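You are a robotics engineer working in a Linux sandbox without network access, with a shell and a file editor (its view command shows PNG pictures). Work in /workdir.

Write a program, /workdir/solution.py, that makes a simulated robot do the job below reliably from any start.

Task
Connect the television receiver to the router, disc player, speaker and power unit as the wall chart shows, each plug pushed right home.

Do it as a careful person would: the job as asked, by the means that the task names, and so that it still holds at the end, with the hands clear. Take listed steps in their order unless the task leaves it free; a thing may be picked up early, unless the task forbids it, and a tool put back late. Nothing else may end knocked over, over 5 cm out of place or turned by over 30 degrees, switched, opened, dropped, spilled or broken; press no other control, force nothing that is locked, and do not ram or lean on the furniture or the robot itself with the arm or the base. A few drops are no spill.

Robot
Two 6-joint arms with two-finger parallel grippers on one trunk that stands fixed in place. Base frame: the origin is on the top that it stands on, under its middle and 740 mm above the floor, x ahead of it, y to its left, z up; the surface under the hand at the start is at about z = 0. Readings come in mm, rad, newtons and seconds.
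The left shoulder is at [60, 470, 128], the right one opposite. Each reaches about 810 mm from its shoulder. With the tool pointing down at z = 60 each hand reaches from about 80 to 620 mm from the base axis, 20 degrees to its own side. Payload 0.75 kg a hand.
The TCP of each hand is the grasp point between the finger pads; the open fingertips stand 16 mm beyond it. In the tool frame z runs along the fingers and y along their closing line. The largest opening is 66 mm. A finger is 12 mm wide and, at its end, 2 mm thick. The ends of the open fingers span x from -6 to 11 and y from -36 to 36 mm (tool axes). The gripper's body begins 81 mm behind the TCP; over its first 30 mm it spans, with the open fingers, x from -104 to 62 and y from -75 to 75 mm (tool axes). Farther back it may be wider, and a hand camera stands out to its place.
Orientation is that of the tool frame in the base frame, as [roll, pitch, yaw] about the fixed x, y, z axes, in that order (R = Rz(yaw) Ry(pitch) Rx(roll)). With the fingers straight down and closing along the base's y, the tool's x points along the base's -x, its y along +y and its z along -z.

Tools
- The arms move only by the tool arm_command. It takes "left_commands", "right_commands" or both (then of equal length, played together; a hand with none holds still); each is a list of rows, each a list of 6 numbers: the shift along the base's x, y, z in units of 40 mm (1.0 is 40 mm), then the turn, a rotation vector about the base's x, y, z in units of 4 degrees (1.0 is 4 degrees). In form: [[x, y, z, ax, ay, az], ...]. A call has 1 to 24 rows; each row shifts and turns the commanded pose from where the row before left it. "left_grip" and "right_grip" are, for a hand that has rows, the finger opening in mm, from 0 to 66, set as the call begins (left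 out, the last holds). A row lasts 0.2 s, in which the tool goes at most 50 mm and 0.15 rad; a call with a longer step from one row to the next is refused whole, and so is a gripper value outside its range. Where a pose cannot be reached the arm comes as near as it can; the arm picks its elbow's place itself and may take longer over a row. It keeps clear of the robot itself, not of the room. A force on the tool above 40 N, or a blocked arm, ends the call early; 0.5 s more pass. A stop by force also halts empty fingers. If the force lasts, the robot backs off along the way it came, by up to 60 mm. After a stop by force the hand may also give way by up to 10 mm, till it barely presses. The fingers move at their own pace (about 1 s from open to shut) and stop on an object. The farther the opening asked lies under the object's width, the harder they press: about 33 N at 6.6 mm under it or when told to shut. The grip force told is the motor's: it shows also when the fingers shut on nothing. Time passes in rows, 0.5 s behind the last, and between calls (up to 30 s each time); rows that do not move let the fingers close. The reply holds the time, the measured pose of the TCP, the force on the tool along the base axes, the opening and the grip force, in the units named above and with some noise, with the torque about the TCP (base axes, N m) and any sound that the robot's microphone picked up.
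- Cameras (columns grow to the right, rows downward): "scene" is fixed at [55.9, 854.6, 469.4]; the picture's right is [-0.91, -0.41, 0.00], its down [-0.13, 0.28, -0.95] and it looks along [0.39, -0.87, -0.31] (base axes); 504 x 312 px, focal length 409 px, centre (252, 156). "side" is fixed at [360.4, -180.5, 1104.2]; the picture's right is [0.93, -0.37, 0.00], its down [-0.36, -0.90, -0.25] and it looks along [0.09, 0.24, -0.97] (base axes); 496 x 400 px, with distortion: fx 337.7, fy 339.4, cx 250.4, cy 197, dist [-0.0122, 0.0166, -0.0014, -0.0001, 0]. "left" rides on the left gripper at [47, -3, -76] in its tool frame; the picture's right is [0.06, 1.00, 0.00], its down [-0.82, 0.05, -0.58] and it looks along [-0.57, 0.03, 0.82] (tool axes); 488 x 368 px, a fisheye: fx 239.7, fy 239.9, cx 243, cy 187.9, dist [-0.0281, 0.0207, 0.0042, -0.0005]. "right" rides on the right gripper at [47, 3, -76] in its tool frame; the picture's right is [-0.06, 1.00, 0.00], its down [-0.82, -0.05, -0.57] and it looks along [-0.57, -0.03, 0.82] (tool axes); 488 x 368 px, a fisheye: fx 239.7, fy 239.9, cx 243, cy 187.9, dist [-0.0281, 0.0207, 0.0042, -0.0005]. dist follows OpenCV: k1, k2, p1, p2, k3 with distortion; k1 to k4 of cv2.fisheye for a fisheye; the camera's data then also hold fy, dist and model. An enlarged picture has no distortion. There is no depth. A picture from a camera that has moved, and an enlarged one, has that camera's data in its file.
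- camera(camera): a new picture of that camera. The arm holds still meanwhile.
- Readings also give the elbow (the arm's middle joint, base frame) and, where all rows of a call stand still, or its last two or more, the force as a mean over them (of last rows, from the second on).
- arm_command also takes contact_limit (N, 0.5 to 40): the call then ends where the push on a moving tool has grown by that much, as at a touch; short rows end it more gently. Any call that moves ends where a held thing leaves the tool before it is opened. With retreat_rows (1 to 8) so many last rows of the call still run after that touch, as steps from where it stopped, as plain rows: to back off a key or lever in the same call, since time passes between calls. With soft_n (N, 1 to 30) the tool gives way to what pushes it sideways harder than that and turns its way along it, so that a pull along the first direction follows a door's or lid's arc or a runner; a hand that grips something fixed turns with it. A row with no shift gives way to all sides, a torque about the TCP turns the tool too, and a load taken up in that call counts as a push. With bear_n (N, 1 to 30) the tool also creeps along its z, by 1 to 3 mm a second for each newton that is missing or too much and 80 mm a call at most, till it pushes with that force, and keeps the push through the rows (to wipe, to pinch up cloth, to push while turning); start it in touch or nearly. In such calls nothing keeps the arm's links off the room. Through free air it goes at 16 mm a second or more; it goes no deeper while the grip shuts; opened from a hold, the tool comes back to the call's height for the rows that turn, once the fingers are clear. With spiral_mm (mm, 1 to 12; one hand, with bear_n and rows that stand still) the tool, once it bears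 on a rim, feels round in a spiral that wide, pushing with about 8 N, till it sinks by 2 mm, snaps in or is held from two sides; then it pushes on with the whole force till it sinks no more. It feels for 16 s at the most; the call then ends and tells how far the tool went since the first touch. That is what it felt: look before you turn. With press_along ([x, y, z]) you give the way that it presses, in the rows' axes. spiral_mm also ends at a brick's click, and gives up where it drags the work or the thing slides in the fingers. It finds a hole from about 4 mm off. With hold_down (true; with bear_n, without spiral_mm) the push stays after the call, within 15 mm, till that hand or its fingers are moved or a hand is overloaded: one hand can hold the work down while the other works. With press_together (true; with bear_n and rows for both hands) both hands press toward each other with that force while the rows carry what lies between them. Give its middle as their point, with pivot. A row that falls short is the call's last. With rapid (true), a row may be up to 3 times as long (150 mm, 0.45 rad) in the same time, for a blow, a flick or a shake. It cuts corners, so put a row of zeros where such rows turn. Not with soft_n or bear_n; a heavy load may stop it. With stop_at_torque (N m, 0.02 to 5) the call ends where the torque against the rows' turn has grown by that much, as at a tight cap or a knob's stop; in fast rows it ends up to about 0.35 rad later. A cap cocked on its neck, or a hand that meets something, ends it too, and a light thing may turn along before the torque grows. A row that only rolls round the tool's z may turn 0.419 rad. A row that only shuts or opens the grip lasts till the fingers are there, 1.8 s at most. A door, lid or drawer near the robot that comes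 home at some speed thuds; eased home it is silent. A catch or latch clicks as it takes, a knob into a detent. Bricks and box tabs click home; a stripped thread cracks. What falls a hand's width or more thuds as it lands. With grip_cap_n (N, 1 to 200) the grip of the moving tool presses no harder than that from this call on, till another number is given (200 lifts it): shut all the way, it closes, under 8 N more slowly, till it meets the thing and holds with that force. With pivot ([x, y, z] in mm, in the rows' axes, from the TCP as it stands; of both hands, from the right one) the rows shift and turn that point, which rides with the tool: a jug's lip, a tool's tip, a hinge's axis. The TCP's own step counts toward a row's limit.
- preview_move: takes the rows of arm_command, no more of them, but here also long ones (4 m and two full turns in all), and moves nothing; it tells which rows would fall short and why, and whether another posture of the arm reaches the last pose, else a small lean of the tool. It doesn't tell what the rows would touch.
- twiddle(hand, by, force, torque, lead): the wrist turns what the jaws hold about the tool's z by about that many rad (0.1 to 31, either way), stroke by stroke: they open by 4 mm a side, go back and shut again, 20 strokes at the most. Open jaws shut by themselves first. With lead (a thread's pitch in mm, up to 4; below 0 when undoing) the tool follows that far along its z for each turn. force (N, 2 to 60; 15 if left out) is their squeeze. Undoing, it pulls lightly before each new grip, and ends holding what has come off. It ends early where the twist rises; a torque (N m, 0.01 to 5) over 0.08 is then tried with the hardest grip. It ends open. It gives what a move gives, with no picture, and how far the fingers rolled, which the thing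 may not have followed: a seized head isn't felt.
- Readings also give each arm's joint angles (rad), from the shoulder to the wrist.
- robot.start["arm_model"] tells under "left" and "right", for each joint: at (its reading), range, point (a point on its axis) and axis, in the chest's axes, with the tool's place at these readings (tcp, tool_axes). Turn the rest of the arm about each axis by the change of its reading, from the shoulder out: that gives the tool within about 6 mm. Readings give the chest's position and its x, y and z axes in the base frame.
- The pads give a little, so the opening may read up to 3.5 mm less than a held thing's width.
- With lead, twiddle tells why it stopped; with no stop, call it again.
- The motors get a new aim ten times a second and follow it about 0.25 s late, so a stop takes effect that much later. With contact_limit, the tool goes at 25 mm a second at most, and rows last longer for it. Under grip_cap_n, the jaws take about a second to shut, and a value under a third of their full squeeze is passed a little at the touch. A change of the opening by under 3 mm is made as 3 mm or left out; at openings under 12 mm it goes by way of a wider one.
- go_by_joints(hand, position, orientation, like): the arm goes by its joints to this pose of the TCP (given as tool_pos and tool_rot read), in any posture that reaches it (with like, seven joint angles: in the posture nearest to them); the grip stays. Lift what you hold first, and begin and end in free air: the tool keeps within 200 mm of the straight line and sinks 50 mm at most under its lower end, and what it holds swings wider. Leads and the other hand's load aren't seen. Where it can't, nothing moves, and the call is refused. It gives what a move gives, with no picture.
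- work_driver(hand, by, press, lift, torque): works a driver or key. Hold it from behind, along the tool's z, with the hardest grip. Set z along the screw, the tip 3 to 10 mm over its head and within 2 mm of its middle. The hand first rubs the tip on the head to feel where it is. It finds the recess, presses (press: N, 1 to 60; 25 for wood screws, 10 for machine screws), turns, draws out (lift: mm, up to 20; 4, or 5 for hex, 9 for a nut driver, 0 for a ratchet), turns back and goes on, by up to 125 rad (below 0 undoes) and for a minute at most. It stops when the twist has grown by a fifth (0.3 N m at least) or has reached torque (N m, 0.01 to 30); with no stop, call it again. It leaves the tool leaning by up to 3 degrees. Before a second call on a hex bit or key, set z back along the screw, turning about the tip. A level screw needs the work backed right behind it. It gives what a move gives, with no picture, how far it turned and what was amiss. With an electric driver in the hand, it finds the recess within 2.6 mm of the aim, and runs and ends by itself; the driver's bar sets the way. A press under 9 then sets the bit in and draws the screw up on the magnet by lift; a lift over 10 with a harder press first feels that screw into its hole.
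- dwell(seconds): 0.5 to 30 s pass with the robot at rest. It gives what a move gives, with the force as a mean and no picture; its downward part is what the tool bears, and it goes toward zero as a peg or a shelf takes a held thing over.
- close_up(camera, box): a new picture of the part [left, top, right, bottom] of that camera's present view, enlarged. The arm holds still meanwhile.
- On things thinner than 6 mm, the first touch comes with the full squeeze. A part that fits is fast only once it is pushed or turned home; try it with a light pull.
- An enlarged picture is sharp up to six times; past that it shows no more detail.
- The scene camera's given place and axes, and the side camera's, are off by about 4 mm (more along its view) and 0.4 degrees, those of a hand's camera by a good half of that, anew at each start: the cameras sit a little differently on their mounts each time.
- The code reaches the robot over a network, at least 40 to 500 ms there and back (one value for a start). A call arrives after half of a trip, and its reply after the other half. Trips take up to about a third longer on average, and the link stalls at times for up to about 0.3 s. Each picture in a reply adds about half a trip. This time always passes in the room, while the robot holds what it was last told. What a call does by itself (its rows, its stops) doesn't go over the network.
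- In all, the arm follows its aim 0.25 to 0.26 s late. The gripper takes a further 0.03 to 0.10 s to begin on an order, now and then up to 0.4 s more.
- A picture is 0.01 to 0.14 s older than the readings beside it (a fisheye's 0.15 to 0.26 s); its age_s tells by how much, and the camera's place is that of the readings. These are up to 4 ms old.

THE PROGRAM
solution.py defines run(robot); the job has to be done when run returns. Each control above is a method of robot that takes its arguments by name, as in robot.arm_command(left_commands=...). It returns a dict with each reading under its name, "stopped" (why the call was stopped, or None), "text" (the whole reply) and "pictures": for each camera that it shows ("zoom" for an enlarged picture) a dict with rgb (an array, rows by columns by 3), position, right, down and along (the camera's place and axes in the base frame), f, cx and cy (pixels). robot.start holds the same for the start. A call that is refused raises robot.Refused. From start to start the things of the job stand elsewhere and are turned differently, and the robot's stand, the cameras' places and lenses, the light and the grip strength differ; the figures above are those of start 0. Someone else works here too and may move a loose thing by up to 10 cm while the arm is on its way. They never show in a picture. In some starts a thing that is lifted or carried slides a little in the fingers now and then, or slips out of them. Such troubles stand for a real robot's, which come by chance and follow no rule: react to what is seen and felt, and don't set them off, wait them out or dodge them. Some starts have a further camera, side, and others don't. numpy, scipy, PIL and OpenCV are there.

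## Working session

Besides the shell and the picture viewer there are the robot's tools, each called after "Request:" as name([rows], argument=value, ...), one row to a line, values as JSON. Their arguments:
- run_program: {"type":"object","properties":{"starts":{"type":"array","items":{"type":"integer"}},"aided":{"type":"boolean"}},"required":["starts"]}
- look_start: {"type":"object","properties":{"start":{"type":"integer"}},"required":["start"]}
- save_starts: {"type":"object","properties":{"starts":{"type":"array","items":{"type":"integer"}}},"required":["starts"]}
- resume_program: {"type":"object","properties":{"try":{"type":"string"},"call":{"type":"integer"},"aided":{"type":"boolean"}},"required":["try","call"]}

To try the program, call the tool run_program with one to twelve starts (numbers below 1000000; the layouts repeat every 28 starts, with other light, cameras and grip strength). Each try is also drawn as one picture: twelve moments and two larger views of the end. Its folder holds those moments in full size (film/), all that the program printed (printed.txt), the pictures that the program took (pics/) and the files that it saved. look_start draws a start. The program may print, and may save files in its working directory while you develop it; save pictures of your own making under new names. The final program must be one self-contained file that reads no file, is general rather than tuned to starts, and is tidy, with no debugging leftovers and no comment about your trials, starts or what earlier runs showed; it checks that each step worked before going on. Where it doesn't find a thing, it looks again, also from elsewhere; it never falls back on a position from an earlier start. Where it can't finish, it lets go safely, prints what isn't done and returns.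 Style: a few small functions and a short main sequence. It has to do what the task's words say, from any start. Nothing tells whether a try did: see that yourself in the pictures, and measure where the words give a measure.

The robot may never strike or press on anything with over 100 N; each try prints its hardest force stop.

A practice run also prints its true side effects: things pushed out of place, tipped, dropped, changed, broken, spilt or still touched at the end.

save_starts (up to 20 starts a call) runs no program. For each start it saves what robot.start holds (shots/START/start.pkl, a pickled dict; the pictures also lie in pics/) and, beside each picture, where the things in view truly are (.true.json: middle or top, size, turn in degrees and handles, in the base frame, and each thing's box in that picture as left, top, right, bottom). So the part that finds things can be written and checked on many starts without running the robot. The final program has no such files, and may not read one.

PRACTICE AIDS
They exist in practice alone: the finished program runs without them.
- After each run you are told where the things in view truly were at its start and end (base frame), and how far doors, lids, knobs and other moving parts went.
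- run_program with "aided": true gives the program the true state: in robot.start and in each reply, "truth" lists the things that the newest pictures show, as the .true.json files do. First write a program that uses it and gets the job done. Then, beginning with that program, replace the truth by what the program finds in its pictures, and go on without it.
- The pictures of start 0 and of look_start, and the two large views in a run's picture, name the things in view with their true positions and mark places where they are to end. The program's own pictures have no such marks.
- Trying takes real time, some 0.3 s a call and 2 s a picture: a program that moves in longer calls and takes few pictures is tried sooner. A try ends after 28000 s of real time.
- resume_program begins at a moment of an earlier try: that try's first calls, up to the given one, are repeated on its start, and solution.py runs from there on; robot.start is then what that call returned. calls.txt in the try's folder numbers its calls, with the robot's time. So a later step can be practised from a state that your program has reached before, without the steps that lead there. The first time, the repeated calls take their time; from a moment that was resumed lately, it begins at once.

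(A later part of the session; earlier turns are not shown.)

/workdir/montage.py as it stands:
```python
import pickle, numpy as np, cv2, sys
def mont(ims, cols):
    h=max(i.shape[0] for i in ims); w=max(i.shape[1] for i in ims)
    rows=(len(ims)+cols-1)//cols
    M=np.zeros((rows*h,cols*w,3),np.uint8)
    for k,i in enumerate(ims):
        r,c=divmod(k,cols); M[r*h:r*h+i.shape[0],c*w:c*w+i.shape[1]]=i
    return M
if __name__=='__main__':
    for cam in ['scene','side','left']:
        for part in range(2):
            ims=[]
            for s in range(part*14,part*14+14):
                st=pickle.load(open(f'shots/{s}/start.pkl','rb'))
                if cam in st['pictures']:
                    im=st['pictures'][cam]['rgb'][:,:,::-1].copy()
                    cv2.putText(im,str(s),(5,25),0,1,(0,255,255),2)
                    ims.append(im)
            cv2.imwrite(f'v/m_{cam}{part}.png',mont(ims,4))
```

```bash
cd /workdir; cat src/j_job.py dbg.py; cat ed.py sm.py tr.sh
```

```text
# ---------------------------------------------------------------- the job

WIRING = {      # as the wall chart has it
    "network": [("receiver", "NETWORK"), ("router", "NETWORK")],
    "video": [("receiver", "VIDEO IN"), ("disc player", "VIDEO OUT")],
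    "audio": [("receiver", "AUDIO OUT"), ("speaker", "AUDIO IN")],
    "power": [("power unit", "POWER"), ("receiver", "POWER")],
}
# The leads have to cross in pairs. The upper one of a pair is drawn back out of the way,
# and laid over the lower one when that is fast, so that no cord is caught under another.
LOWER, UPPER = ("power", "network"), ("video", "audio")


def draw_back(arms, lead):
    """Draws a loose lead back, till it lies clear of where the other cords will hang."""
    room = arms[0].room
    x, y = room.front("receiver")[:2, 3]
    arm = arms[0 if room.socket(*WIRING[lead.name][1])[1, 3] > y else 1]
    for _ in range(3):
        cord, front = lead.cord(*overview(arms, arm, tool_pose(x - 290, y + 230 * arm.outward, 250)))
        DEBUG("  cord", lead.name, SHOW(cord), front)
        if front < x - 185:
            return
        drag(arm, cord, x - 420, 250 * arm.outward)


def place_plug(arms, lead, wanted, home):
    """Takes one loose plug of a lead to a wanted socket, or else to a better place on the table."""
    sockets = WIRING[lead.name]
    plugs = find_plugs(arms, lead, sockets, [socket for socket in sockets if socket in home])
    plug, socket = next_pair(arms[0].room, plugs, sockets, wanted)
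    direct = plan_insertion(arms, lead, plug, socket)
    arm, *grasp = direct or plan_relay(arms, lead, plug, socket)
    DEBUG(" PLAN", lead.name, socket, arm.side, grasp, plug[:2, 3].round(), round(heading(plug)))
    make_way(arms, arm)
    held, good, covered = grip_plug(arm, lead, plug, *grasp)
    try:
        lift(arm, held, covered)
        if not (direct and good):
            DEBUG("relay", lead.name, "crowded" if direct else "reach")
            return lay_down(arm, lead, socket, held)
        snapped = insert(arm, lead, socket, held)
    except Trouble:
        if arm.holding:
            arm.move(lifted(arm.room, arm.pose, held), step=10)
            lay_down(arm, lead, socket, held)
        raise
    home[socket] = snapped
    check(arms, lead, socket, home)


def check(arms, lead, socket, home):
    """Makes sure of a plug that has been put in, and notes how it sits."""
    snapped, home[socket] = home[socket], False
    home[socket] = make_sure(arms, lead, socket, snapped)
    if home[socket] is None:
        del home[socket]


def attempt(step, arms, *arguments):
    """Does a step; tells whether it worked, and frees the hands if not."""
    try:
        step(arms, *arguments)
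        return True
    except Trouble as trouble:
        print("trouble:", trouble)
    for arm in arms:
        with contextlib.suppress(Trouble):
            withdraw(arm)
    return False


def connect(arms, lead, sockets, home):
    """Works on a lead till these sockets hold its plugs, or it has been tried often enough."""
    for _ in range(3 + 2 * len(sockets)):
        wanted = [socket for socket in sockets if socket not in home]
        SNAP("connect", lead.name, home)
        if wanted and not attempt(place_plug, arms, lead, wanted, home):
            for socket in wanted:
                attempt(find_again, arms, socket)


def work(arms, home):
    """Connects what is still loose, then looks at every plug once more."""
    for name in UPPER:
        if not set(WIRING[name]) & set(home):
            attempt(draw_back, arms, Lead(name))
    for name in LOWER + UPPER:
        connect(arms, Lead(name), WIRING[name], home)
    for socket in sorted(home, key=lambda socket: arms[0].room.socket(*socket)[1, 3]):
        name = next(name for name in WIRING if socket in WIRING[name])
        attempt(check, arms, Lead(name), socket, home)


def undone(home):
    return [(name, *socket) for name in WIRING for socket in WIRING[name] if not home.get(socket)]


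def run(robot):
    room = Room()
    arms = [Arm(robot, side, room) for side in ("left", "right")]
    home = {}       # for each socket that holds its plug: whether that is right home
    for arm in arms:
        room.see_fingers(arm)
    if any(attempt(find_devices, arms) for _ in range(3)):
        for _ in range(3):
            if undone(home):
                work(arms, home)
    for arm in arms:
        attempt(lambda _: park(arm), arms)
    for name, device, label in undone(home):
        print(f"not done: the {name} plug isn't home in {label} of the {device}")


import pickle, time
np.set_printoptions(suppress=True, linewidth=200, precision=2)
STATE = {'truth': None, 'log': [], 'lines': [], 'calls': 0, 'things': {}}
def DEBUG(*a):
    line = ' '.join(map(str, a)); STATE['lines'].append(f"{STATE['calls']:4d} {line}")
    if line.startswith('not done'): print0(line)
print0 = print
def print(*a): DEBUG(*a)
def SHOW(T): return np.round(gap(np.eye(4), T) * [1, 1, 1, 57.3, 57.3, 57.3], 1)
def LOG(tag, name, view, *more):
    lens = dict(view.lens); lens['rgb'] = cv2.imencode('.jpg', lens['rgb'], [1, 96])[1]
    STATE['log'].append((tag, name, lens, STATE['calls'], *more))
def TRUE(lead, pose):
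    ts = [t for t in STATE['truth'] or [] if t['name'] == lead.name + ' plug']
    if not ts: return ''
    c = apply(pose, [lead.tip / 2 - 20, 0, 0])
    t = min(ts, key=lambda t: norm(np.array(t['centre']) - c))
    return f"| true-est {np.round(np.array(t['centre']) - c, 1)} yaw {(t['yaw'] + 90 - heading(pose) + 180) % 360 - 180:.0f} tilt {t['tilt']} vs {np.degrees(np.arccos(pose[2, 0])):.0f} at {t['centre']} {t.get('foot_top_z')}"
class Proxy:
    def __init__(self, robot): self.robot = robot; self.start = robot.start
    def __getattr__(self, name):
        f = getattr(self.robot, name)
        if not callable(f) or isinstance(f, type): return f
        def call(**k):
            r = f(**k); STATE['calls'] += 1
            t = r.get('truth')
            if t is not None: STATE['truth'] = t['things'] if isinstance(t, dict) else t
            for l in r['text'].split('\n'):
                if l.startswith('heard') and 'snap' not in l or 'short' in l or 'stopped' in l: DEBUG('!', l[:200])
            return r
        return call
ARMS = []
_init = Arm.__init__
def _init2(self, *a): _init(self, *a); ARMS.append(self)
Arm.__init__ = _init2
def SNAP(tag, *args):
    room = ARMS[0].room
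    STATE.setdefault('snaps', {})[STATE['calls'], tag] = pickle.dumps((room.mean, room.cov, [(a.aim, a.sag, a.joints, a.opening) for a in ARMS], args))
class Fake:
    def __init__(s, start): s.start = start
def RESUME(robot, run, call, tag):
    start, snaps = pickle.load(open(f'/workdir/runs/{run}/snaps.pkl', 'rb'))
    room = Room(); room.mean, room.cov, states, args = pickle.loads(snaps[call, tag])
    arms = [Arm(Fake(start), side, room) for side in ('left', 'right')]
    for a, s in zip(arms, states): a.aim, a.sag, a.joints, a.opening = s; a.robot = robot; a.reply = robot.start
    STATE['calls'] = call; STATE['start'] = start
    return arms, args
run0 = run
def run(robot):
    t = time.process_time()
    try: run0(Proxy(robot))
    finally:
        print0('troubles', sum('trouble' in l for l in STATE['lines']), 'relays', sum('relay' in l for l in STATE['lines']), 'calls', STATE['calls'], 'cpu', round(time.process_time() - t))
        pickle.dump((STATE.get('start', robot.start), STATE.get('snaps')), open('snaps.pkl', 'wb')); pickle.dump(STATE['log'], open('log.pkl', 'wb')); open('trace.txt', 'w').write('\n'.join(STATE['lines']) + '\n')
def sub(p, a, b):
    p='src/'+p+'.py'; s=open(p).read(); assert s.count(a)==1, (p, a, s.count(a)); open(p,'w').write(s.replace(a,b))
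def between(p, a, z, b):
    p='src/'+p+'.py'; s=open(p).read(); i=s.index(a); j=s.index(z,i) if z else len(s); open(p,'w').write(s[:i]+b+s[j:])
"""sm.py RUN_START...: one line for each plug"""
import sys,re,glob
for run in sys.argv[1:]:
    r,_,st=run.partition('_')
    for d in sorted(glob.glob(f'runs/{int(r):03d}_start{st or "*"}')):
        out=[]; print('==',d[5:]); cur=''; last=None
        for l in open(d+'/trace.txt'):
            n,_,t=l.strip().partition(' '); t=t.strip()
            if last and not t.startswith('push'): cur+=last; last=None
            if t.startswith('PLAN'):
                if cur: print(cur)
                m=re.match(r"PLAN (\w+) \('(\w+).*'\) (\w+) \[(.*?)\] \[(.*?)\] (\S+)",t)
                cur=f"{n} {m[1][:3]}>{m[2][:3]} {m[3][0]}{m[4].replace(' ','')} @{','.join(x.rstrip('.') for x in m[5].split())},{m[6]}"
            elif t.startswith('push'):
                m=re.match(r'push (\S+) \[\s*(\S+)',t); last=f" F{m[1]}:{float(m[2]):.0f}{'S' if 'SNAP' in t else ''}"
            elif t.startswith('standing'): v=t.split()[-1]; cur+=' out'+(v if v=='None' else f'{float(v):.1f}')
            elif t.startswith('gripped'): cur+=' '+t[8:].replace(' good','').strip()
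            elif not l[5:].startswith(' '): cur+=f' [{n} {t[:70]}]'
        print(cur)
# tr.sh RUN START from to [grep -v pattern]
f=$(ls -d runs/$(printf %03d $1)_start$2)/trace.txt
awk -v a=$3 -v b=$4 '$1>=a && $1<=b' $f | grep -v -E "${5:-^$}" | sed -e 's/  */ /g' -e 's/\[ /[/g' -e 's/ \]/]/g' | cut -c1-${W:-150}
```

Request:
run_program(starts=[32,39,41], aided=true)

```text
start 32: the program ran to its end; ended at 4212 s after 2098 calls; force stops 1, the hardest at 40 N; side effects: none; picture: runs/035_start32/film.png
truly, at the start (base frame, mm): network lead middle [207.0, -43.0, 4.0]; network plug middle [326.0, -28.0, 7.0], turned -111.0 degrees; network plug middle [311.0, -123.0, 7.0], turned -108.0 degrees; video lead middle [227.0, 111.0, 3.0]; video plug middle [365.0, 132.0, 6.0], turned -93.0 degrees; video plug middle [305.0, 26.0, 6.0], turned -107.0 degrees; audio lead middle [305.0, -318.0, 3.0]; audio plug middle [430.0, -295.0, 6.0], turned -104.0 degrees; audio plug middle [406.0, -396.0, 6.0], turned -104.0 degrees; power lead middle [279.0, -115.0, 3.0]; power plug middle [396.0, -69.0, 7.0], turned -93.0 degrees; power plug middle [390.0, -173.0, 7.0], turned -93.0 degrees; speaker middle [574.0, -292.0, 85.0], turned -90.0 degrees; disc player middle [574.0, 138.0, 43.0], turned -90.0 degrees; receiver middle [574.0, -95.0, 45.0], turned -90.0 degrees; router middle [574.0, 262.0, 80.0], turned -90.0 degrees
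truly, at the end (base frame, mm): network lead middle [389.0, 134.0, 21.0]; network plug middle [486.0, 262.0, 45.0], turned -90.0 degrees; network plug middle [486.0, 17.0, 45.0], turned -90.0 degrees; video lead middle [134.0, 325.0, 3.0]; video plug middle [78.0, 242.0, 17.0], turned 125.0 degrees; video plug middle [69.0, 226.0, 6.0], turned 160.0 degrees; audio lead middle [380.0, -222.0, 23.0]; audio plug middle [487.0, -118.0, 45.0], turned -89.0 degrees; audio plug middle [487.0, -292.0, 45.0], turned -90.0 degrees; power lead middle [394.0, -261.0, 26.0]; power plug middle [484.0, -207.0, 45.0], turned -91.0 degrees; power plug middle [482.0, -396.0, 45.0], turned -93.0 degrees; copper-ended battery middle [295.0, 375.0, 13.0], turned -90.0 degrees; copper-ended battery middle [340.0, 375.0, 13.0], turned -90.0 degrees; battery rest middle [355.0, 375.0, 9.0], turned -90.0 degrees; battery lid middle [405.0, 375.0, 18.0], turned -90.0 degrees
not done: the video plug isn't home in VIDEO IN of the receiver
not done: the video plug isn't home in VIDEO OUT of the disc player
not done: the power plug isn't home in POWER of the power unit
troubles 41 relays 0 calls 2098 cpu 454

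start 39: the program ran to its end; ended at 1402 s after 795 calls; force stops 1, the hardest at 40 N; side effects: none; picture: runs/035_start39/film.png
truly, at the start (base frame, mm): network lead middle [214.0, 60.0, 3.0]; network plug middle [340.0, 68.0, 7.0], turned -111.0 degrees; network plug middle [304.0, -29.0, 7.0], turned -111.0 degrees; video lead middle [215.0, 254.0, 3.0]; video plug middle [322.0, 320.0, 6.0], turned -83.0 degrees; video plug middle [334.0, 217.0, 6.0], turned -83.0 degrees; audio lead middle [322.0, -241.0, 3.0]; audio plug middle [411.0, -150.0, 6.0], turned -69.0 degrees; audio plug middle [449.0, -247.0, 6.0], turned -69.0 degrees; power lead middle [321.0, 18.0, 7.0]; power plug middle [424.0, 76.0, 7.0], turned -81.0 degrees; power plug middle [440.0, -27.0, 7.0], turned -81.0 degrees; speaker middle [574.0, -192.0, 85.0], turned -90.0 degrees; disc player middle [574.0, 238.0, 43.0], turned -90.0 degrees; receiver middle [574.0, 5.0, 45.0], turned -90.0 degrees; router middle [550.0, 368.0, 80.0], turned -92.0 degrees
truly, at the end (base frame, mm): network lead middle [389.0, 239.0, 33.0]; network plug middle [486.0, 118.0, 45.0], turned 89.0 degrees; network plug middle [485.0, 370.0, 45.0], turned -91.0 degrees; video lead middle [427.0, 110.0, 33.0]; video plug middle [484.0, 197.0, 45.0], turned -91.0 degrees; video plug middle [484.0, 28.0, 45.0], turned -91.0 degrees; audio lead middle [402.0, -94.0, 26.0]; audio plug middle [487.0, -17.0, 45.0], turned -90.0 degrees; audio plug middle [486.0, -192.0, 45.0], turned -90.0 degrees; power lead middle [380.0, -186.0, 21.0]; power plug middle [484.0, -108.0, 44.0], turned -89.0 degrees; power plug middle [484.0, -282.0, 45.0], turned -90.0 degrees; copper-ended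 battery middle [295.0, 475.0, 13.0], turned -90.0 degrees; copper-ended battery middle [340.0, 475.0, 13.0], turned -90.0 degrees; battery rest middle [355.0, 475.0, 9.0], turned -90.0 degrees; battery lid middle [405.0, 475.0, 18.0], turned -90.0 degrees
troubles 3 relays 9 calls 795 cpu 78

start 41: the program ran to its end; ended at 2306 s after 1165 calls; force stops 1, the hardest at 40 N; side effects: none; picture: runs/035_start41/film.png
truly, at the start (base frame, mm): network lead middle [251.0, -9.0, 3.0]; network plug middle [376.0, 13.0, 7.0], turned -104.0 degrees; network plug middle [351.0, -88.0, 7.0], turned -104.0 degrees; video lead middle [280.0, 303.0, 3.0]; video plug middle [403.0, 279.0, 6.0], turned -125.0 degrees; video plug middle [343.0, 194.0, 6.0], turned -125.0 degrees; audio lead middle [291.0, -353.0, 3.0]; audio plug middle [384.0, -265.0, 6.0], turned -71.0 degrees; audio plug middle [418.0, -364.0, 6.0], turned -71.0 degrees; power lead middle [246.0, -52.0, 4.0]; power plug middle [370.0, -36.0, 7.0], turned -108.0 degrees; power plug middle [339.0, -136.0, 7.0], turned -107.0 degrees; disc player middle [574.0, 188.0, 43.0], turned -90.0 degrees; speaker middle [574.0, -242.0, 85.0], turned -90.0 degrees; receiver middle [574.0, -45.0, 45.0], turned -90.0 degrees; router middle [574.0, 312.0, 80.0], turned -90.0 degrees
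truly, at the end (base frame, mm): network lead middle [385.0, 190.0, 24.0]; network plug middle [485.0, 308.0, 45.0], turned -85.0 degrees; network plug middle [486.0, 69.0, 45.0], turned -93.0 degrees; video lead middle [377.0, 62.0, 21.0]; video plug middle [483.0, 147.0, 45.0], turned -90.0 degrees; video plug middle [484.0, -22.0, 45.0], turned -90.0 degrees; audio lead middle [382.0, -161.0, 40.0]; audio plug middle [486.0, -67.0, 45.0], turned -90.0 degrees; power lead middle [377.0, -242.0, 21.0]; power plug middle [484.0, -158.0, 45.0], turned -90.0 degrees; power plug middle [483.0, -334.0, 45.0], turned -92.0 degrees; battery rest middle [355.0, 425.0, 9.0], turned -90.0 degrees; battery lid middle [405.0, 425.0, 18.0], turned -90.0 degrees; router middle [574.0, 311.0, 80.0], turned -89.0 degrees; speaker middle [574.0, -242.0, 85.0], turned -90.0 degrees; power unit middle [574.0, -337.0, 45.0], turned -91.0 degrees
not done: the network plug isn't home in NETWORK of the router
troubles 15 relays 2 calls 1165 cpu 194
```

```bash
cd /workdir; python sm.py 35 | cut -c1-400 | head -120
```

```text
== 035_start32
 [53 ! stopped in row 1 (right hand): the force on the tool passed its limi] [53 trouble: the right arm stopped in row 1 (right hand): the force on the]
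61 pow>pow r40 @405,-176,-4 11.6 F9:9 [93 SURPRISE power unit 43] F23:33S outNone
162 pow>rec r45 @389,-78,59 11.9 F9:9S out0.9 [238 trouble: no loose power plug is seen] [280 trouble: no loose power plug is seen] [324 trouble: no loose power plug is seen] [367 trouble: no loose power plug is seen] [410 trouble: no loose power plug is seen]
422 net>rou l40 @348,-26,19 12.7 F9:7 F9:12S out-0.4
469 net>rec l40 @484,41,-26 12.7 F9:8 F9:12S out-0.1 [545 trouble: no loose video plug is seen]
581 vid>rec l20,0 @67,213,-110 [585 trouble: the video plug isn't where it was seen] [628 trouble: no loose video plug is seen] [668 trouble: no loose video plug is seen] [708 trouble: no loose video plug is seen] [748 trouble: no loose video plug is seen] [788 trouble: no loose video plug is seen]
800 aud>rec r40 @441,-299,-12 10.8 F9:9 F18:14S out-0.4
851 aud>spe r45 @414,-410,-46 11.1 F9:10 F15:14S out-0.5 out-0.2 out1.2 out-0.2 out-0.2 out-0.3 [954 trouble: no loose power plug is seen] [996 trouble: no loose power plug is seen] [1038 trouble: no loose power plug is seen] [1080 trouble: no loose power plug is seen] [1121 trouble: no loose power plug is seen] [1162 trouble: no loose power plug is seen] [1203 trouble: no loose power plug is seen
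== 035_start39
 [47 trouble: the video lead isn't seen] [75 trouble: the audio lead isn't seen]
84 pow>pow r40 @452,-25,9 11.7 F9:6 F12:8S out0.6
129 pow>rec r40 @390,38,73 11.7 F9:3 F12:9S out0.3
177 net>rou l40 @314,-42,-21 12.8 COVERED F8:33 F3:11S out0.4
233 net>rec l40 @323,149,-64 12.8 F9:8 F15:13S out-2.1
302 vid>rec l27 @92,168,-89 [312 ! stopped in row 5 (left hand): the force on the tool passed its limit] [312 trouble: the left arm stopped in row 5 (left hand): the force on the t]
344 vid>rec l27 @92,168,-89 18.9 F9:3 F12:9S out0.4
392 vid>dis l20,180 @239,68,175 18.9 [403 relay video reach]
414 vid>dis l20,180 @287,135,126 18.9 [425 relay video reach]
435 vid>dis l40 @365,220,70 18.9 POOR [446 relay video crowded]
456 vid>dis l40 @366,219,67 19.0 POOR [467 relay video crowded]
477 vid>dis l40 @365,218,65 18.9 POOR [488 relay video crowded]
524 aud>rec r20 @71,-223,106 10.9 F9:8 F12:13S out0.6
574 aud>spe r20,180 @221,-55,-173 11.1 [585 relay audio reach]
596 aud>spe r40 @341,-199,-59 10.9 POOR [607 relay audio crowded]
615 aud>spe r40 @362,-255,-42 11.1 POOR COVERED [627 relay audio crowded]
635 aud>spe r40 @357,-202,-20 11.1 F9:9 F12:13S out0.6 out0.8 out0.8 out0.4 out0.1 out0.9 out-0.1 out0.3
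706 vid>dis l40 @367,218,65 18.9 POOR [717 relay video crowded]
725 vid>dis l27 @298,128,110 18.9 F9:5 F9:9S out0.2 out0.3 out0.7 out0.5 out0.7 out1.2 out-0.1 out0.3 out0.1
== 035_start41
 [25 ! stopped in row 1 (left hand): the force on the tool passed its limit] [25 trouble: the left arm stopped in row 1 (left hand): the force on the t]
59 pow>pow r40 @359,-135,-16 11.5 F7:10 [91 SURPRISE power unit 90] F9:12S [101 SURPRISE power unit 78] out1.0
106 pow>rec r40 @372,-21,55 11.7 COVERED F9:6 F12:11S out0.1
154 net>rou l40 @394,17,-13 12.9 F6:12S out0.4
193 net>rec l40 @318,45,-76 12.9 F9:7 F15:12S out-0.6
247 vid>rec l40 @365,191,-32 18.9 POOR [259 relay video crowded]
268 vid>rec r40 @368,-20,-32 18.9 F9:5 F12:9S out-0.2
315 vid>dis l40 @387,256,63 18.9 COVERED F9:4 F12:9S out0.8
384 aud>rec r27 @94,-215,99 10.8 POOR [396 relay audio crowded]
406 aud>spe r40 @367,-60,0 10.8 F9:13S out1.2
445 aud>rec r40 @332,-90,109 10.8 F9:10 F9:13S out0.2 out1.1 out1.1 out0.2 out0.7 out0.4 out0.6 out0.9 outNone [560 trouble: no loose network plug is seen] [603 trouble: no loose network plug is seen] [646 trouble: no loose network plug is seen] [689 trouble: no loose network plug is seen] [732 trouble: no loose network plug is seen] [774 trouble: no loose network plug is seen] [817 trouble: no lo
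```

View /workdir/runs/035_start32/film.png

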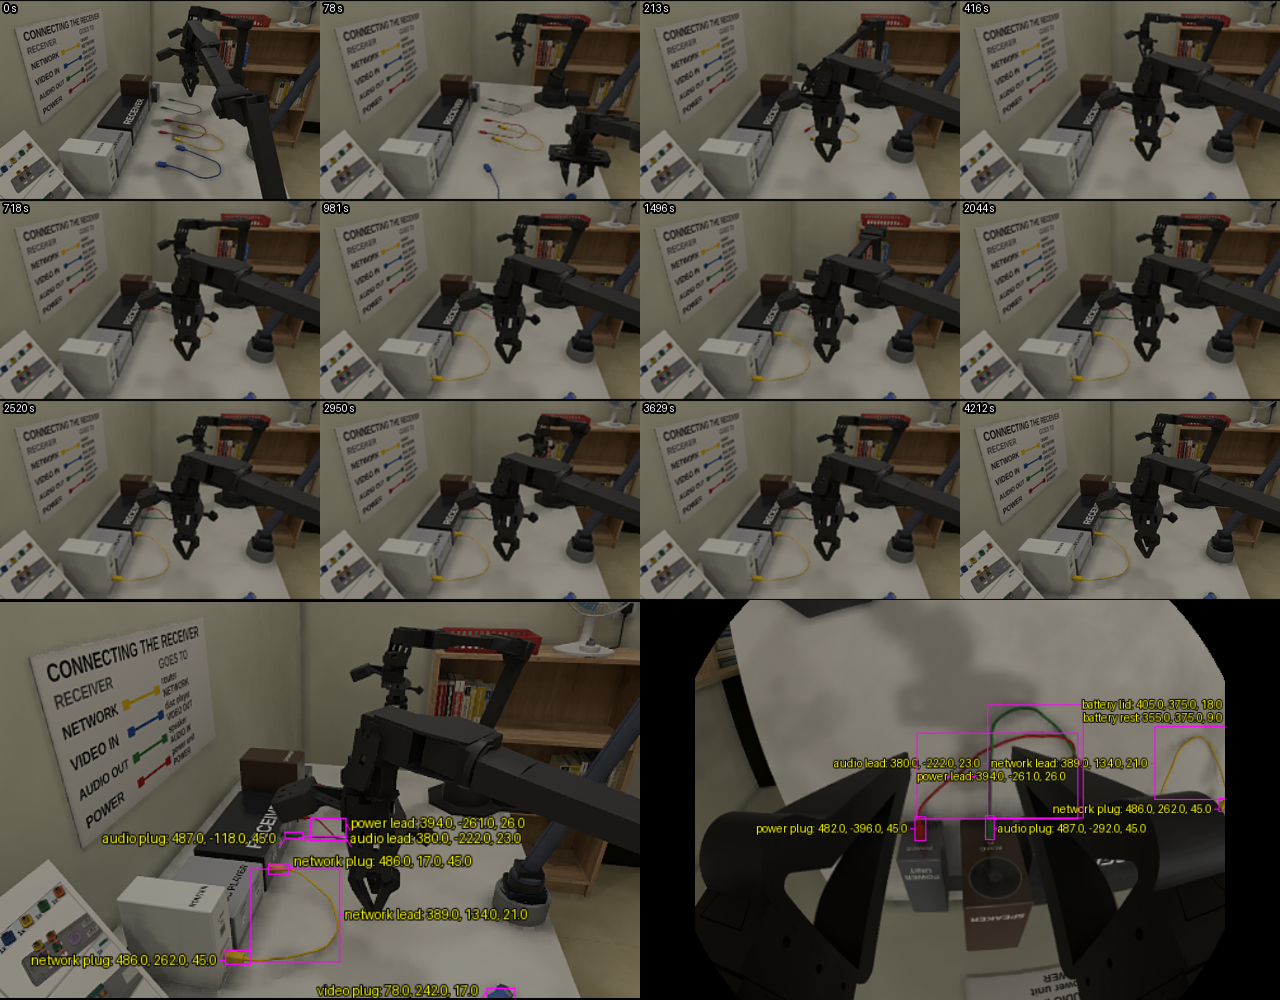

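```bash
cd /workdir; cat maps.py; sh tr.sh 35 32 1 60 "obs|spot"; python maps.py 35_32:0:600
```

```text
from sl import *
def rect(l, S=.62):
    v=View(l[2]); cam=l[4]
    xs,ys=np.meshgrid(np.arange(520,120,-1/S),np.arange(cam[1,3]+250,cam[1,3]-250,-1/S),indexing='ij')
    im=np.nan_to_num(v.sample(v.rgb,apply(inv(cam),np.stack([xs,ys,0*xs+5],-1))))
    im=(255*(np.clip(im[:,:,::-1]/np.percentile(im,97)*.85,0,1))**.8).astype(np.uint8).copy()
    cv2.putText(im,f'{l[3]} {l[1]} y{cam[1,3]:.0f}',(3,im.shape[0]-6),0,.45,(0,255,255),1); return im
if __name__=='__main__':
    ims=[]
    for a in sys.argv[1:]:
        run,*rng=a.split(':'); lo,hi=map(int,rng) if rng else (0,9999)
        ims+=[rect(l) for l in load(run) if l[0]=='table' and lo<=l[3]<=hi]
    cv2.imwrite('v/a.png',mont(ims[:30],5))
 21 cord video [288.6 27.5 2.5 0. 0. -19.] 388.0
 25 pinched 18.9 [0.1 -2.6 1.3 0.2 -0. 0.1] [0.8, -1.7, 10.8]
 34 cord video [335.6 156.6 2.5 0. 0. 129.8] 362.0
 38 pinched 19.2 [-0. 2. 1.5 0.4 -0.5 0.2] [-3.0, 3.8, 12.5]
 46 cord video [97.7 252.3 2.5 0. 0. 60.3] 129.0
 49 cord audio [381.2 -392. 2.5 0. 0. -17.4] 445.0
 53 ! stopped in row 1 (right hand): the force on the tool passed its limit at 40 N (the readings are from after the stop); the commanded pose is now 
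 53 trouble: the right arm stopped in row 1 (right hand): the force on the tool passed its limit at 40 N (the readings are from after the stop); the c
 58 plug share 0.71 [-2.6 -0.2 -0.6 0.1 1.2 -2.8] | true-est [-0.4 -0.5 0.7] yaw -0 tilt 90 vs 91 at [396.0, -69.0, 7.0] [0.0, 13.0]
```

View /workdir/v/a.png

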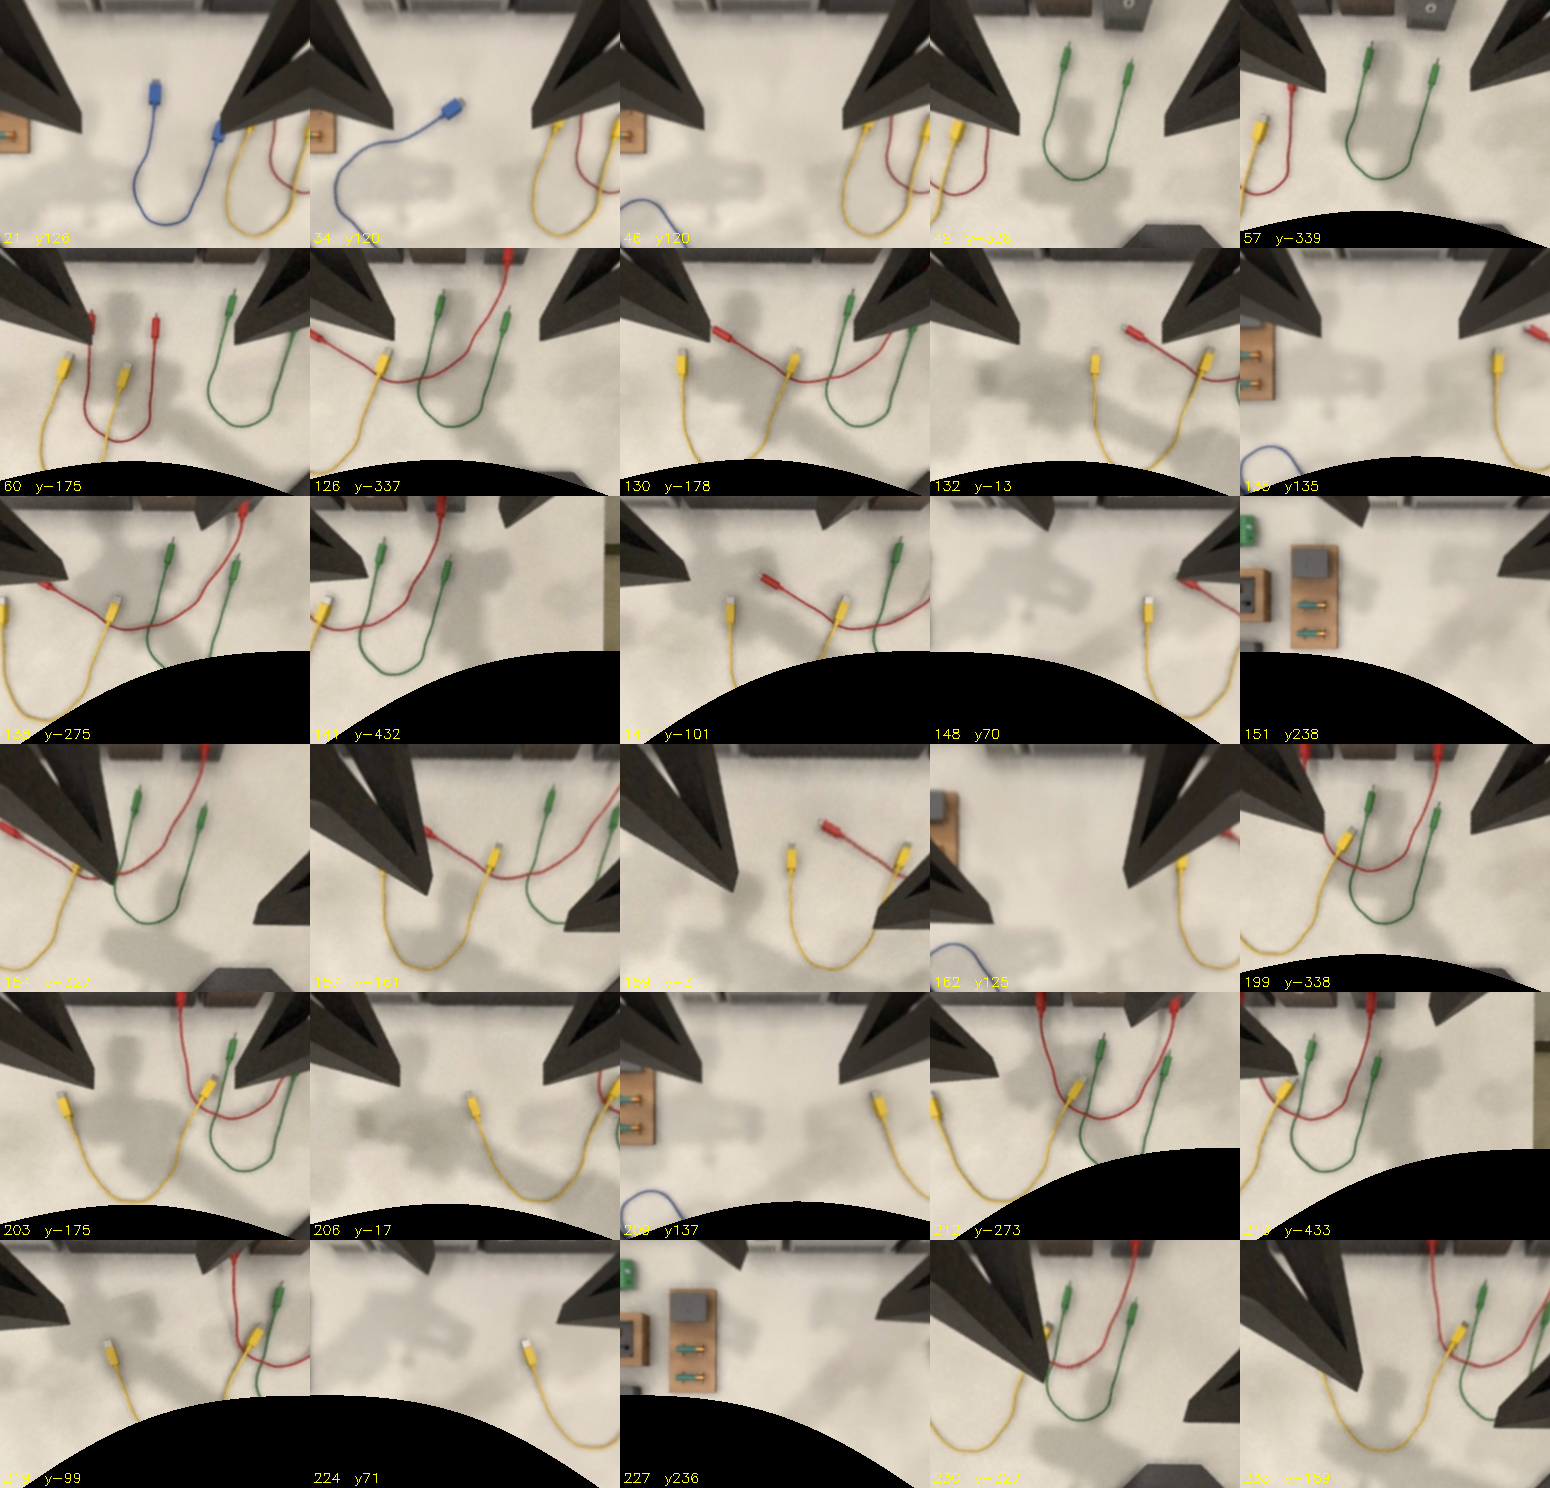

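```bash
cd /workdir; cat sl.py; W=200 sh tr.sh 35 32 75 126 "creep|spot"; python sl.py 35_32 90 125 front plug
```

```text
"""sl.py RUN from to [tags]: montage of logged pictures"""
import sys,glob,pickle
from lib0 import *
print=print0
from montage import mont
def load(run):
    run,_,st=str(run).partition("_")
    L=pickle.load(open(glob.glob(f'runs/{int(run):03d}_start{st or chr(42)}/log.pkl')[0],'rb'))
    for l in L: l[2]['rgb']=cv2.imdecode(l[2]['rgb'],1)
    return L
def draw(l,pose=None,size=330):
    v=View(l[2]); im=(255*(l[2]['rgb'][:,:,::-1]/255.)**.7).astype(np.uint8).copy()
    pose=(l[4] if len(l)>4 else None) if pose is None else pose
    if l[0] in('plug','held'): pts=Lead(l[1]).outline(pose)[0]
    elif l[0]=='front': pts=Front(l[1]).points[::2]
    else: pts=None
    if pts is not None:
        for u,w in v.project(apply(pose,pts)):
            if 0<=u<im.shape[1]-1 and 0<=w<im.shape[0]-1: im[int(round(w)),int(round(u))]=(255,0,255)
    im=np.ascontiguousarray(im[::-1,::-1]); im=cv2.resize(im,(size,size*im.shape[0]//im.shape[1]),interpolation=cv2.INTER_AREA)
    cv2.putText(im,f'{l[3]} {l[0]}',(3,16),0,.55,(0,255,255),2); return im
if __name__=='__main__':
    L=load(sys.argv[1]); a,b=int(sys.argv[2]),int(sys.argv[3]); tags=sys.argv[4:]
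    ims=[draw(l) for l in L if a<=l[3]<=b and (not tags or l[0] in tags)]
    cv2.imwrite('v/a.png',mont(ims[:16],4))
 75 held share 0.48 [-0.2 -0.1 0.4 0.1 0. 0.4] | true-est [2.6 3.5 0.8] yaw 1 tilt 91 vs 89 at [403.0, -405.0, 106.0] [99.0, 113.0]
 78 held share 0.48 [-0. 0.3 0.4 -0.1 -0. 0.1] | true-est [2.2 4.4 -0.3] yaw 1 tilt 90 vs 90 at [440.0, -385.0, 43.0] [36.0, 50.0]
 79 obs right power unit score 1.00 support 258 [0.3 -0.5 1. 0.1 -0.1 -0.]
 83 anchor 0 0 [-12.1 0.1 -0.4 0. -0. 0.1]
 84 push 0 [-0. 0.1 -0.3] [-4.8, -2.5, 0.2] 
 85 push 0 [0.7 -0.1 0.4] [-7.9, -1.6, 2.7] 
 86 push 3 [2.6 0.2 0.2] [-11.0, -2.9, 2.0] 
 87 push 3 [4.3 0.2 0.5] [-12.9, -1.4, 4.5] 
 88 push 3 [5.2 0.2 0.2] [-19.1, -2.7, 6.0] 
 89 push 6 [5.8 0.2 -0.9] [-18.5, -2.1, 5.6] 
 90 push 9 [7.7 0.5 -1.] [-15.4, -2.1, 1.1] 
 91 push 9 [8.9 0. -0.8] [-14.7, -1.5, 0.4] 
 93 obs right power unit score 0.44 support 304 [3.3 -0.4 0.4 0.1 -0.1 0.1]
 93 SURPRISE power unit 43
 94 held share 0.49 [-0.2 -0.2 1.1 -0. -2.4 -0.1] | true-est [1.9 3.9 1.1] yaw 0 tilt 91 vs 88 at [461.0, -387.0, 45.0] [37.0, 52.0]
 94 anchor -0.4 0.4 [-1.5 -0.4 0.3 -0.2 -1.5 -0.3]
 95 push 0 [8.3 -0.6 -0.7] [-10.2, -3.0, 4.4] 
 96 push 3 [8.4 -0.6 -0.9] [-14.7, -2.3, 1.3] 
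 97 push 6 [10.5 0.3 0.9] [-2.4, 0.9, -7.2] 
 98 push 6 [12.1 -0.2 2.1] [-13.1, -1.2, 2.3] 
 99 push 6 [13.7 0. 1.] [-13.9, -1.0, 4.9] 
 100 push 6 [15.1 0.5 -1.4] [-13.1, -3.2, 1.7] 
 101 push 6 [16.3 -0.7 -0.7] [-12.3, -1.8, -0.8] 
 102 push 6 [16.9 -0.5 -0.2] [-3.7, 1.6, -7.1] 
 103 push 9 [20.5 -2. 3.2] [-2.3, 0.6, -7.9] 
 104 push 7 [24.1 -1.6 2.1] [-14.4, -2.3, 3.9] 
 105 push 5 [26.9 -1. 1.8] [-19.4, -3.4, 8.2] 
 106 push 5 [27.5 -0.8 -1.6] [-22.9, -4.1, 10.3] 
 107 push 8 [27.8 -0.8 -1.8] [-24.5, -3.1, 5.9] 
 108 push 11 [29.9 -4.1 -1.7] [-10.1, -2.5, -4.0] 
 109 push 11 [30.3 -6.4 -0.9] [-5.0, -1.3, -9.8] 
 110 push 14 [31.2 -7.1 -0.3] [-13.8, -2.9, -7.6] 
 111 push 17 [31.5 -7.9 0.] [-18.2, -4.1, -7.5] 
 112 push 20 [32.1 -8.2 0.8] [-19.9, -1.2, -5.9] 
 113 push 23 [33.1 -8.1 2.1] [-24.9, -2.8, -6.0] SNAP
 117 obs right power unit score 0.54 support 362 [-1.7 -8.4 0.9 0.1 -0.2 3.6]
 118 plug share 0.19 [-1.1 0.1 0. -0. 2.5 -0.7] | true-est [3.5 4.6 0.3] yaw -3 tilt 91 vs 93 at [483.0, -396.0, 45.0] [37.0, 53.0]
 118 plug share 0.04 [1.8 -0. 0. -0. -1.1 -1.] | true-est [5.5 4.5 1.3] yaw -2 tilt 91 vs 89 at [483.0, -396.0, 45.0] [37.0, 53.0]
 120 obs right power unit score 0.62 support 378 [-0. 0.1 -0.5 0.2 0. 0.2]
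 121 plug share 0.18 [-1.2 0. 0. -0.1 1.7 0.7] | true-est [3.1 5.1 0.6] yaw -4 tilt 91 vs 92 at [483.0, -396.0, 45.0] [37.0, 53.0]
 121 plug share 0.18 [3.6 0. 0. -0.2 1.9 0.7] | true-est [3.3 5.1 0.5] yaw -4 tilt 91 vs 92 at [483.0, -396.0, 45.0] [37.0, 53.0]
 123 obs right power unit score 0.59 support 358 [0.1 -0.4 0.2 0.1 -0.1 -0.2]
 124 plug share 0.26 [-0.8 0. -0. -0. 3. -0.7] | true-est [2.5 4.8 0.2] yaw -3 tilt 91 vs 93 at [483.0, -396.0, 45.0] [37.0, 53.0]
 124 plug share 0.07 [2.1 0. 0. -0.1 -2.4 -0.2] | true-est [4.6 4.9 1.6] yaw -3 tilt 91 vs 88 at [483.0, -396.0, 45.0] [37.0, 53.0]
 124 standing out None
```

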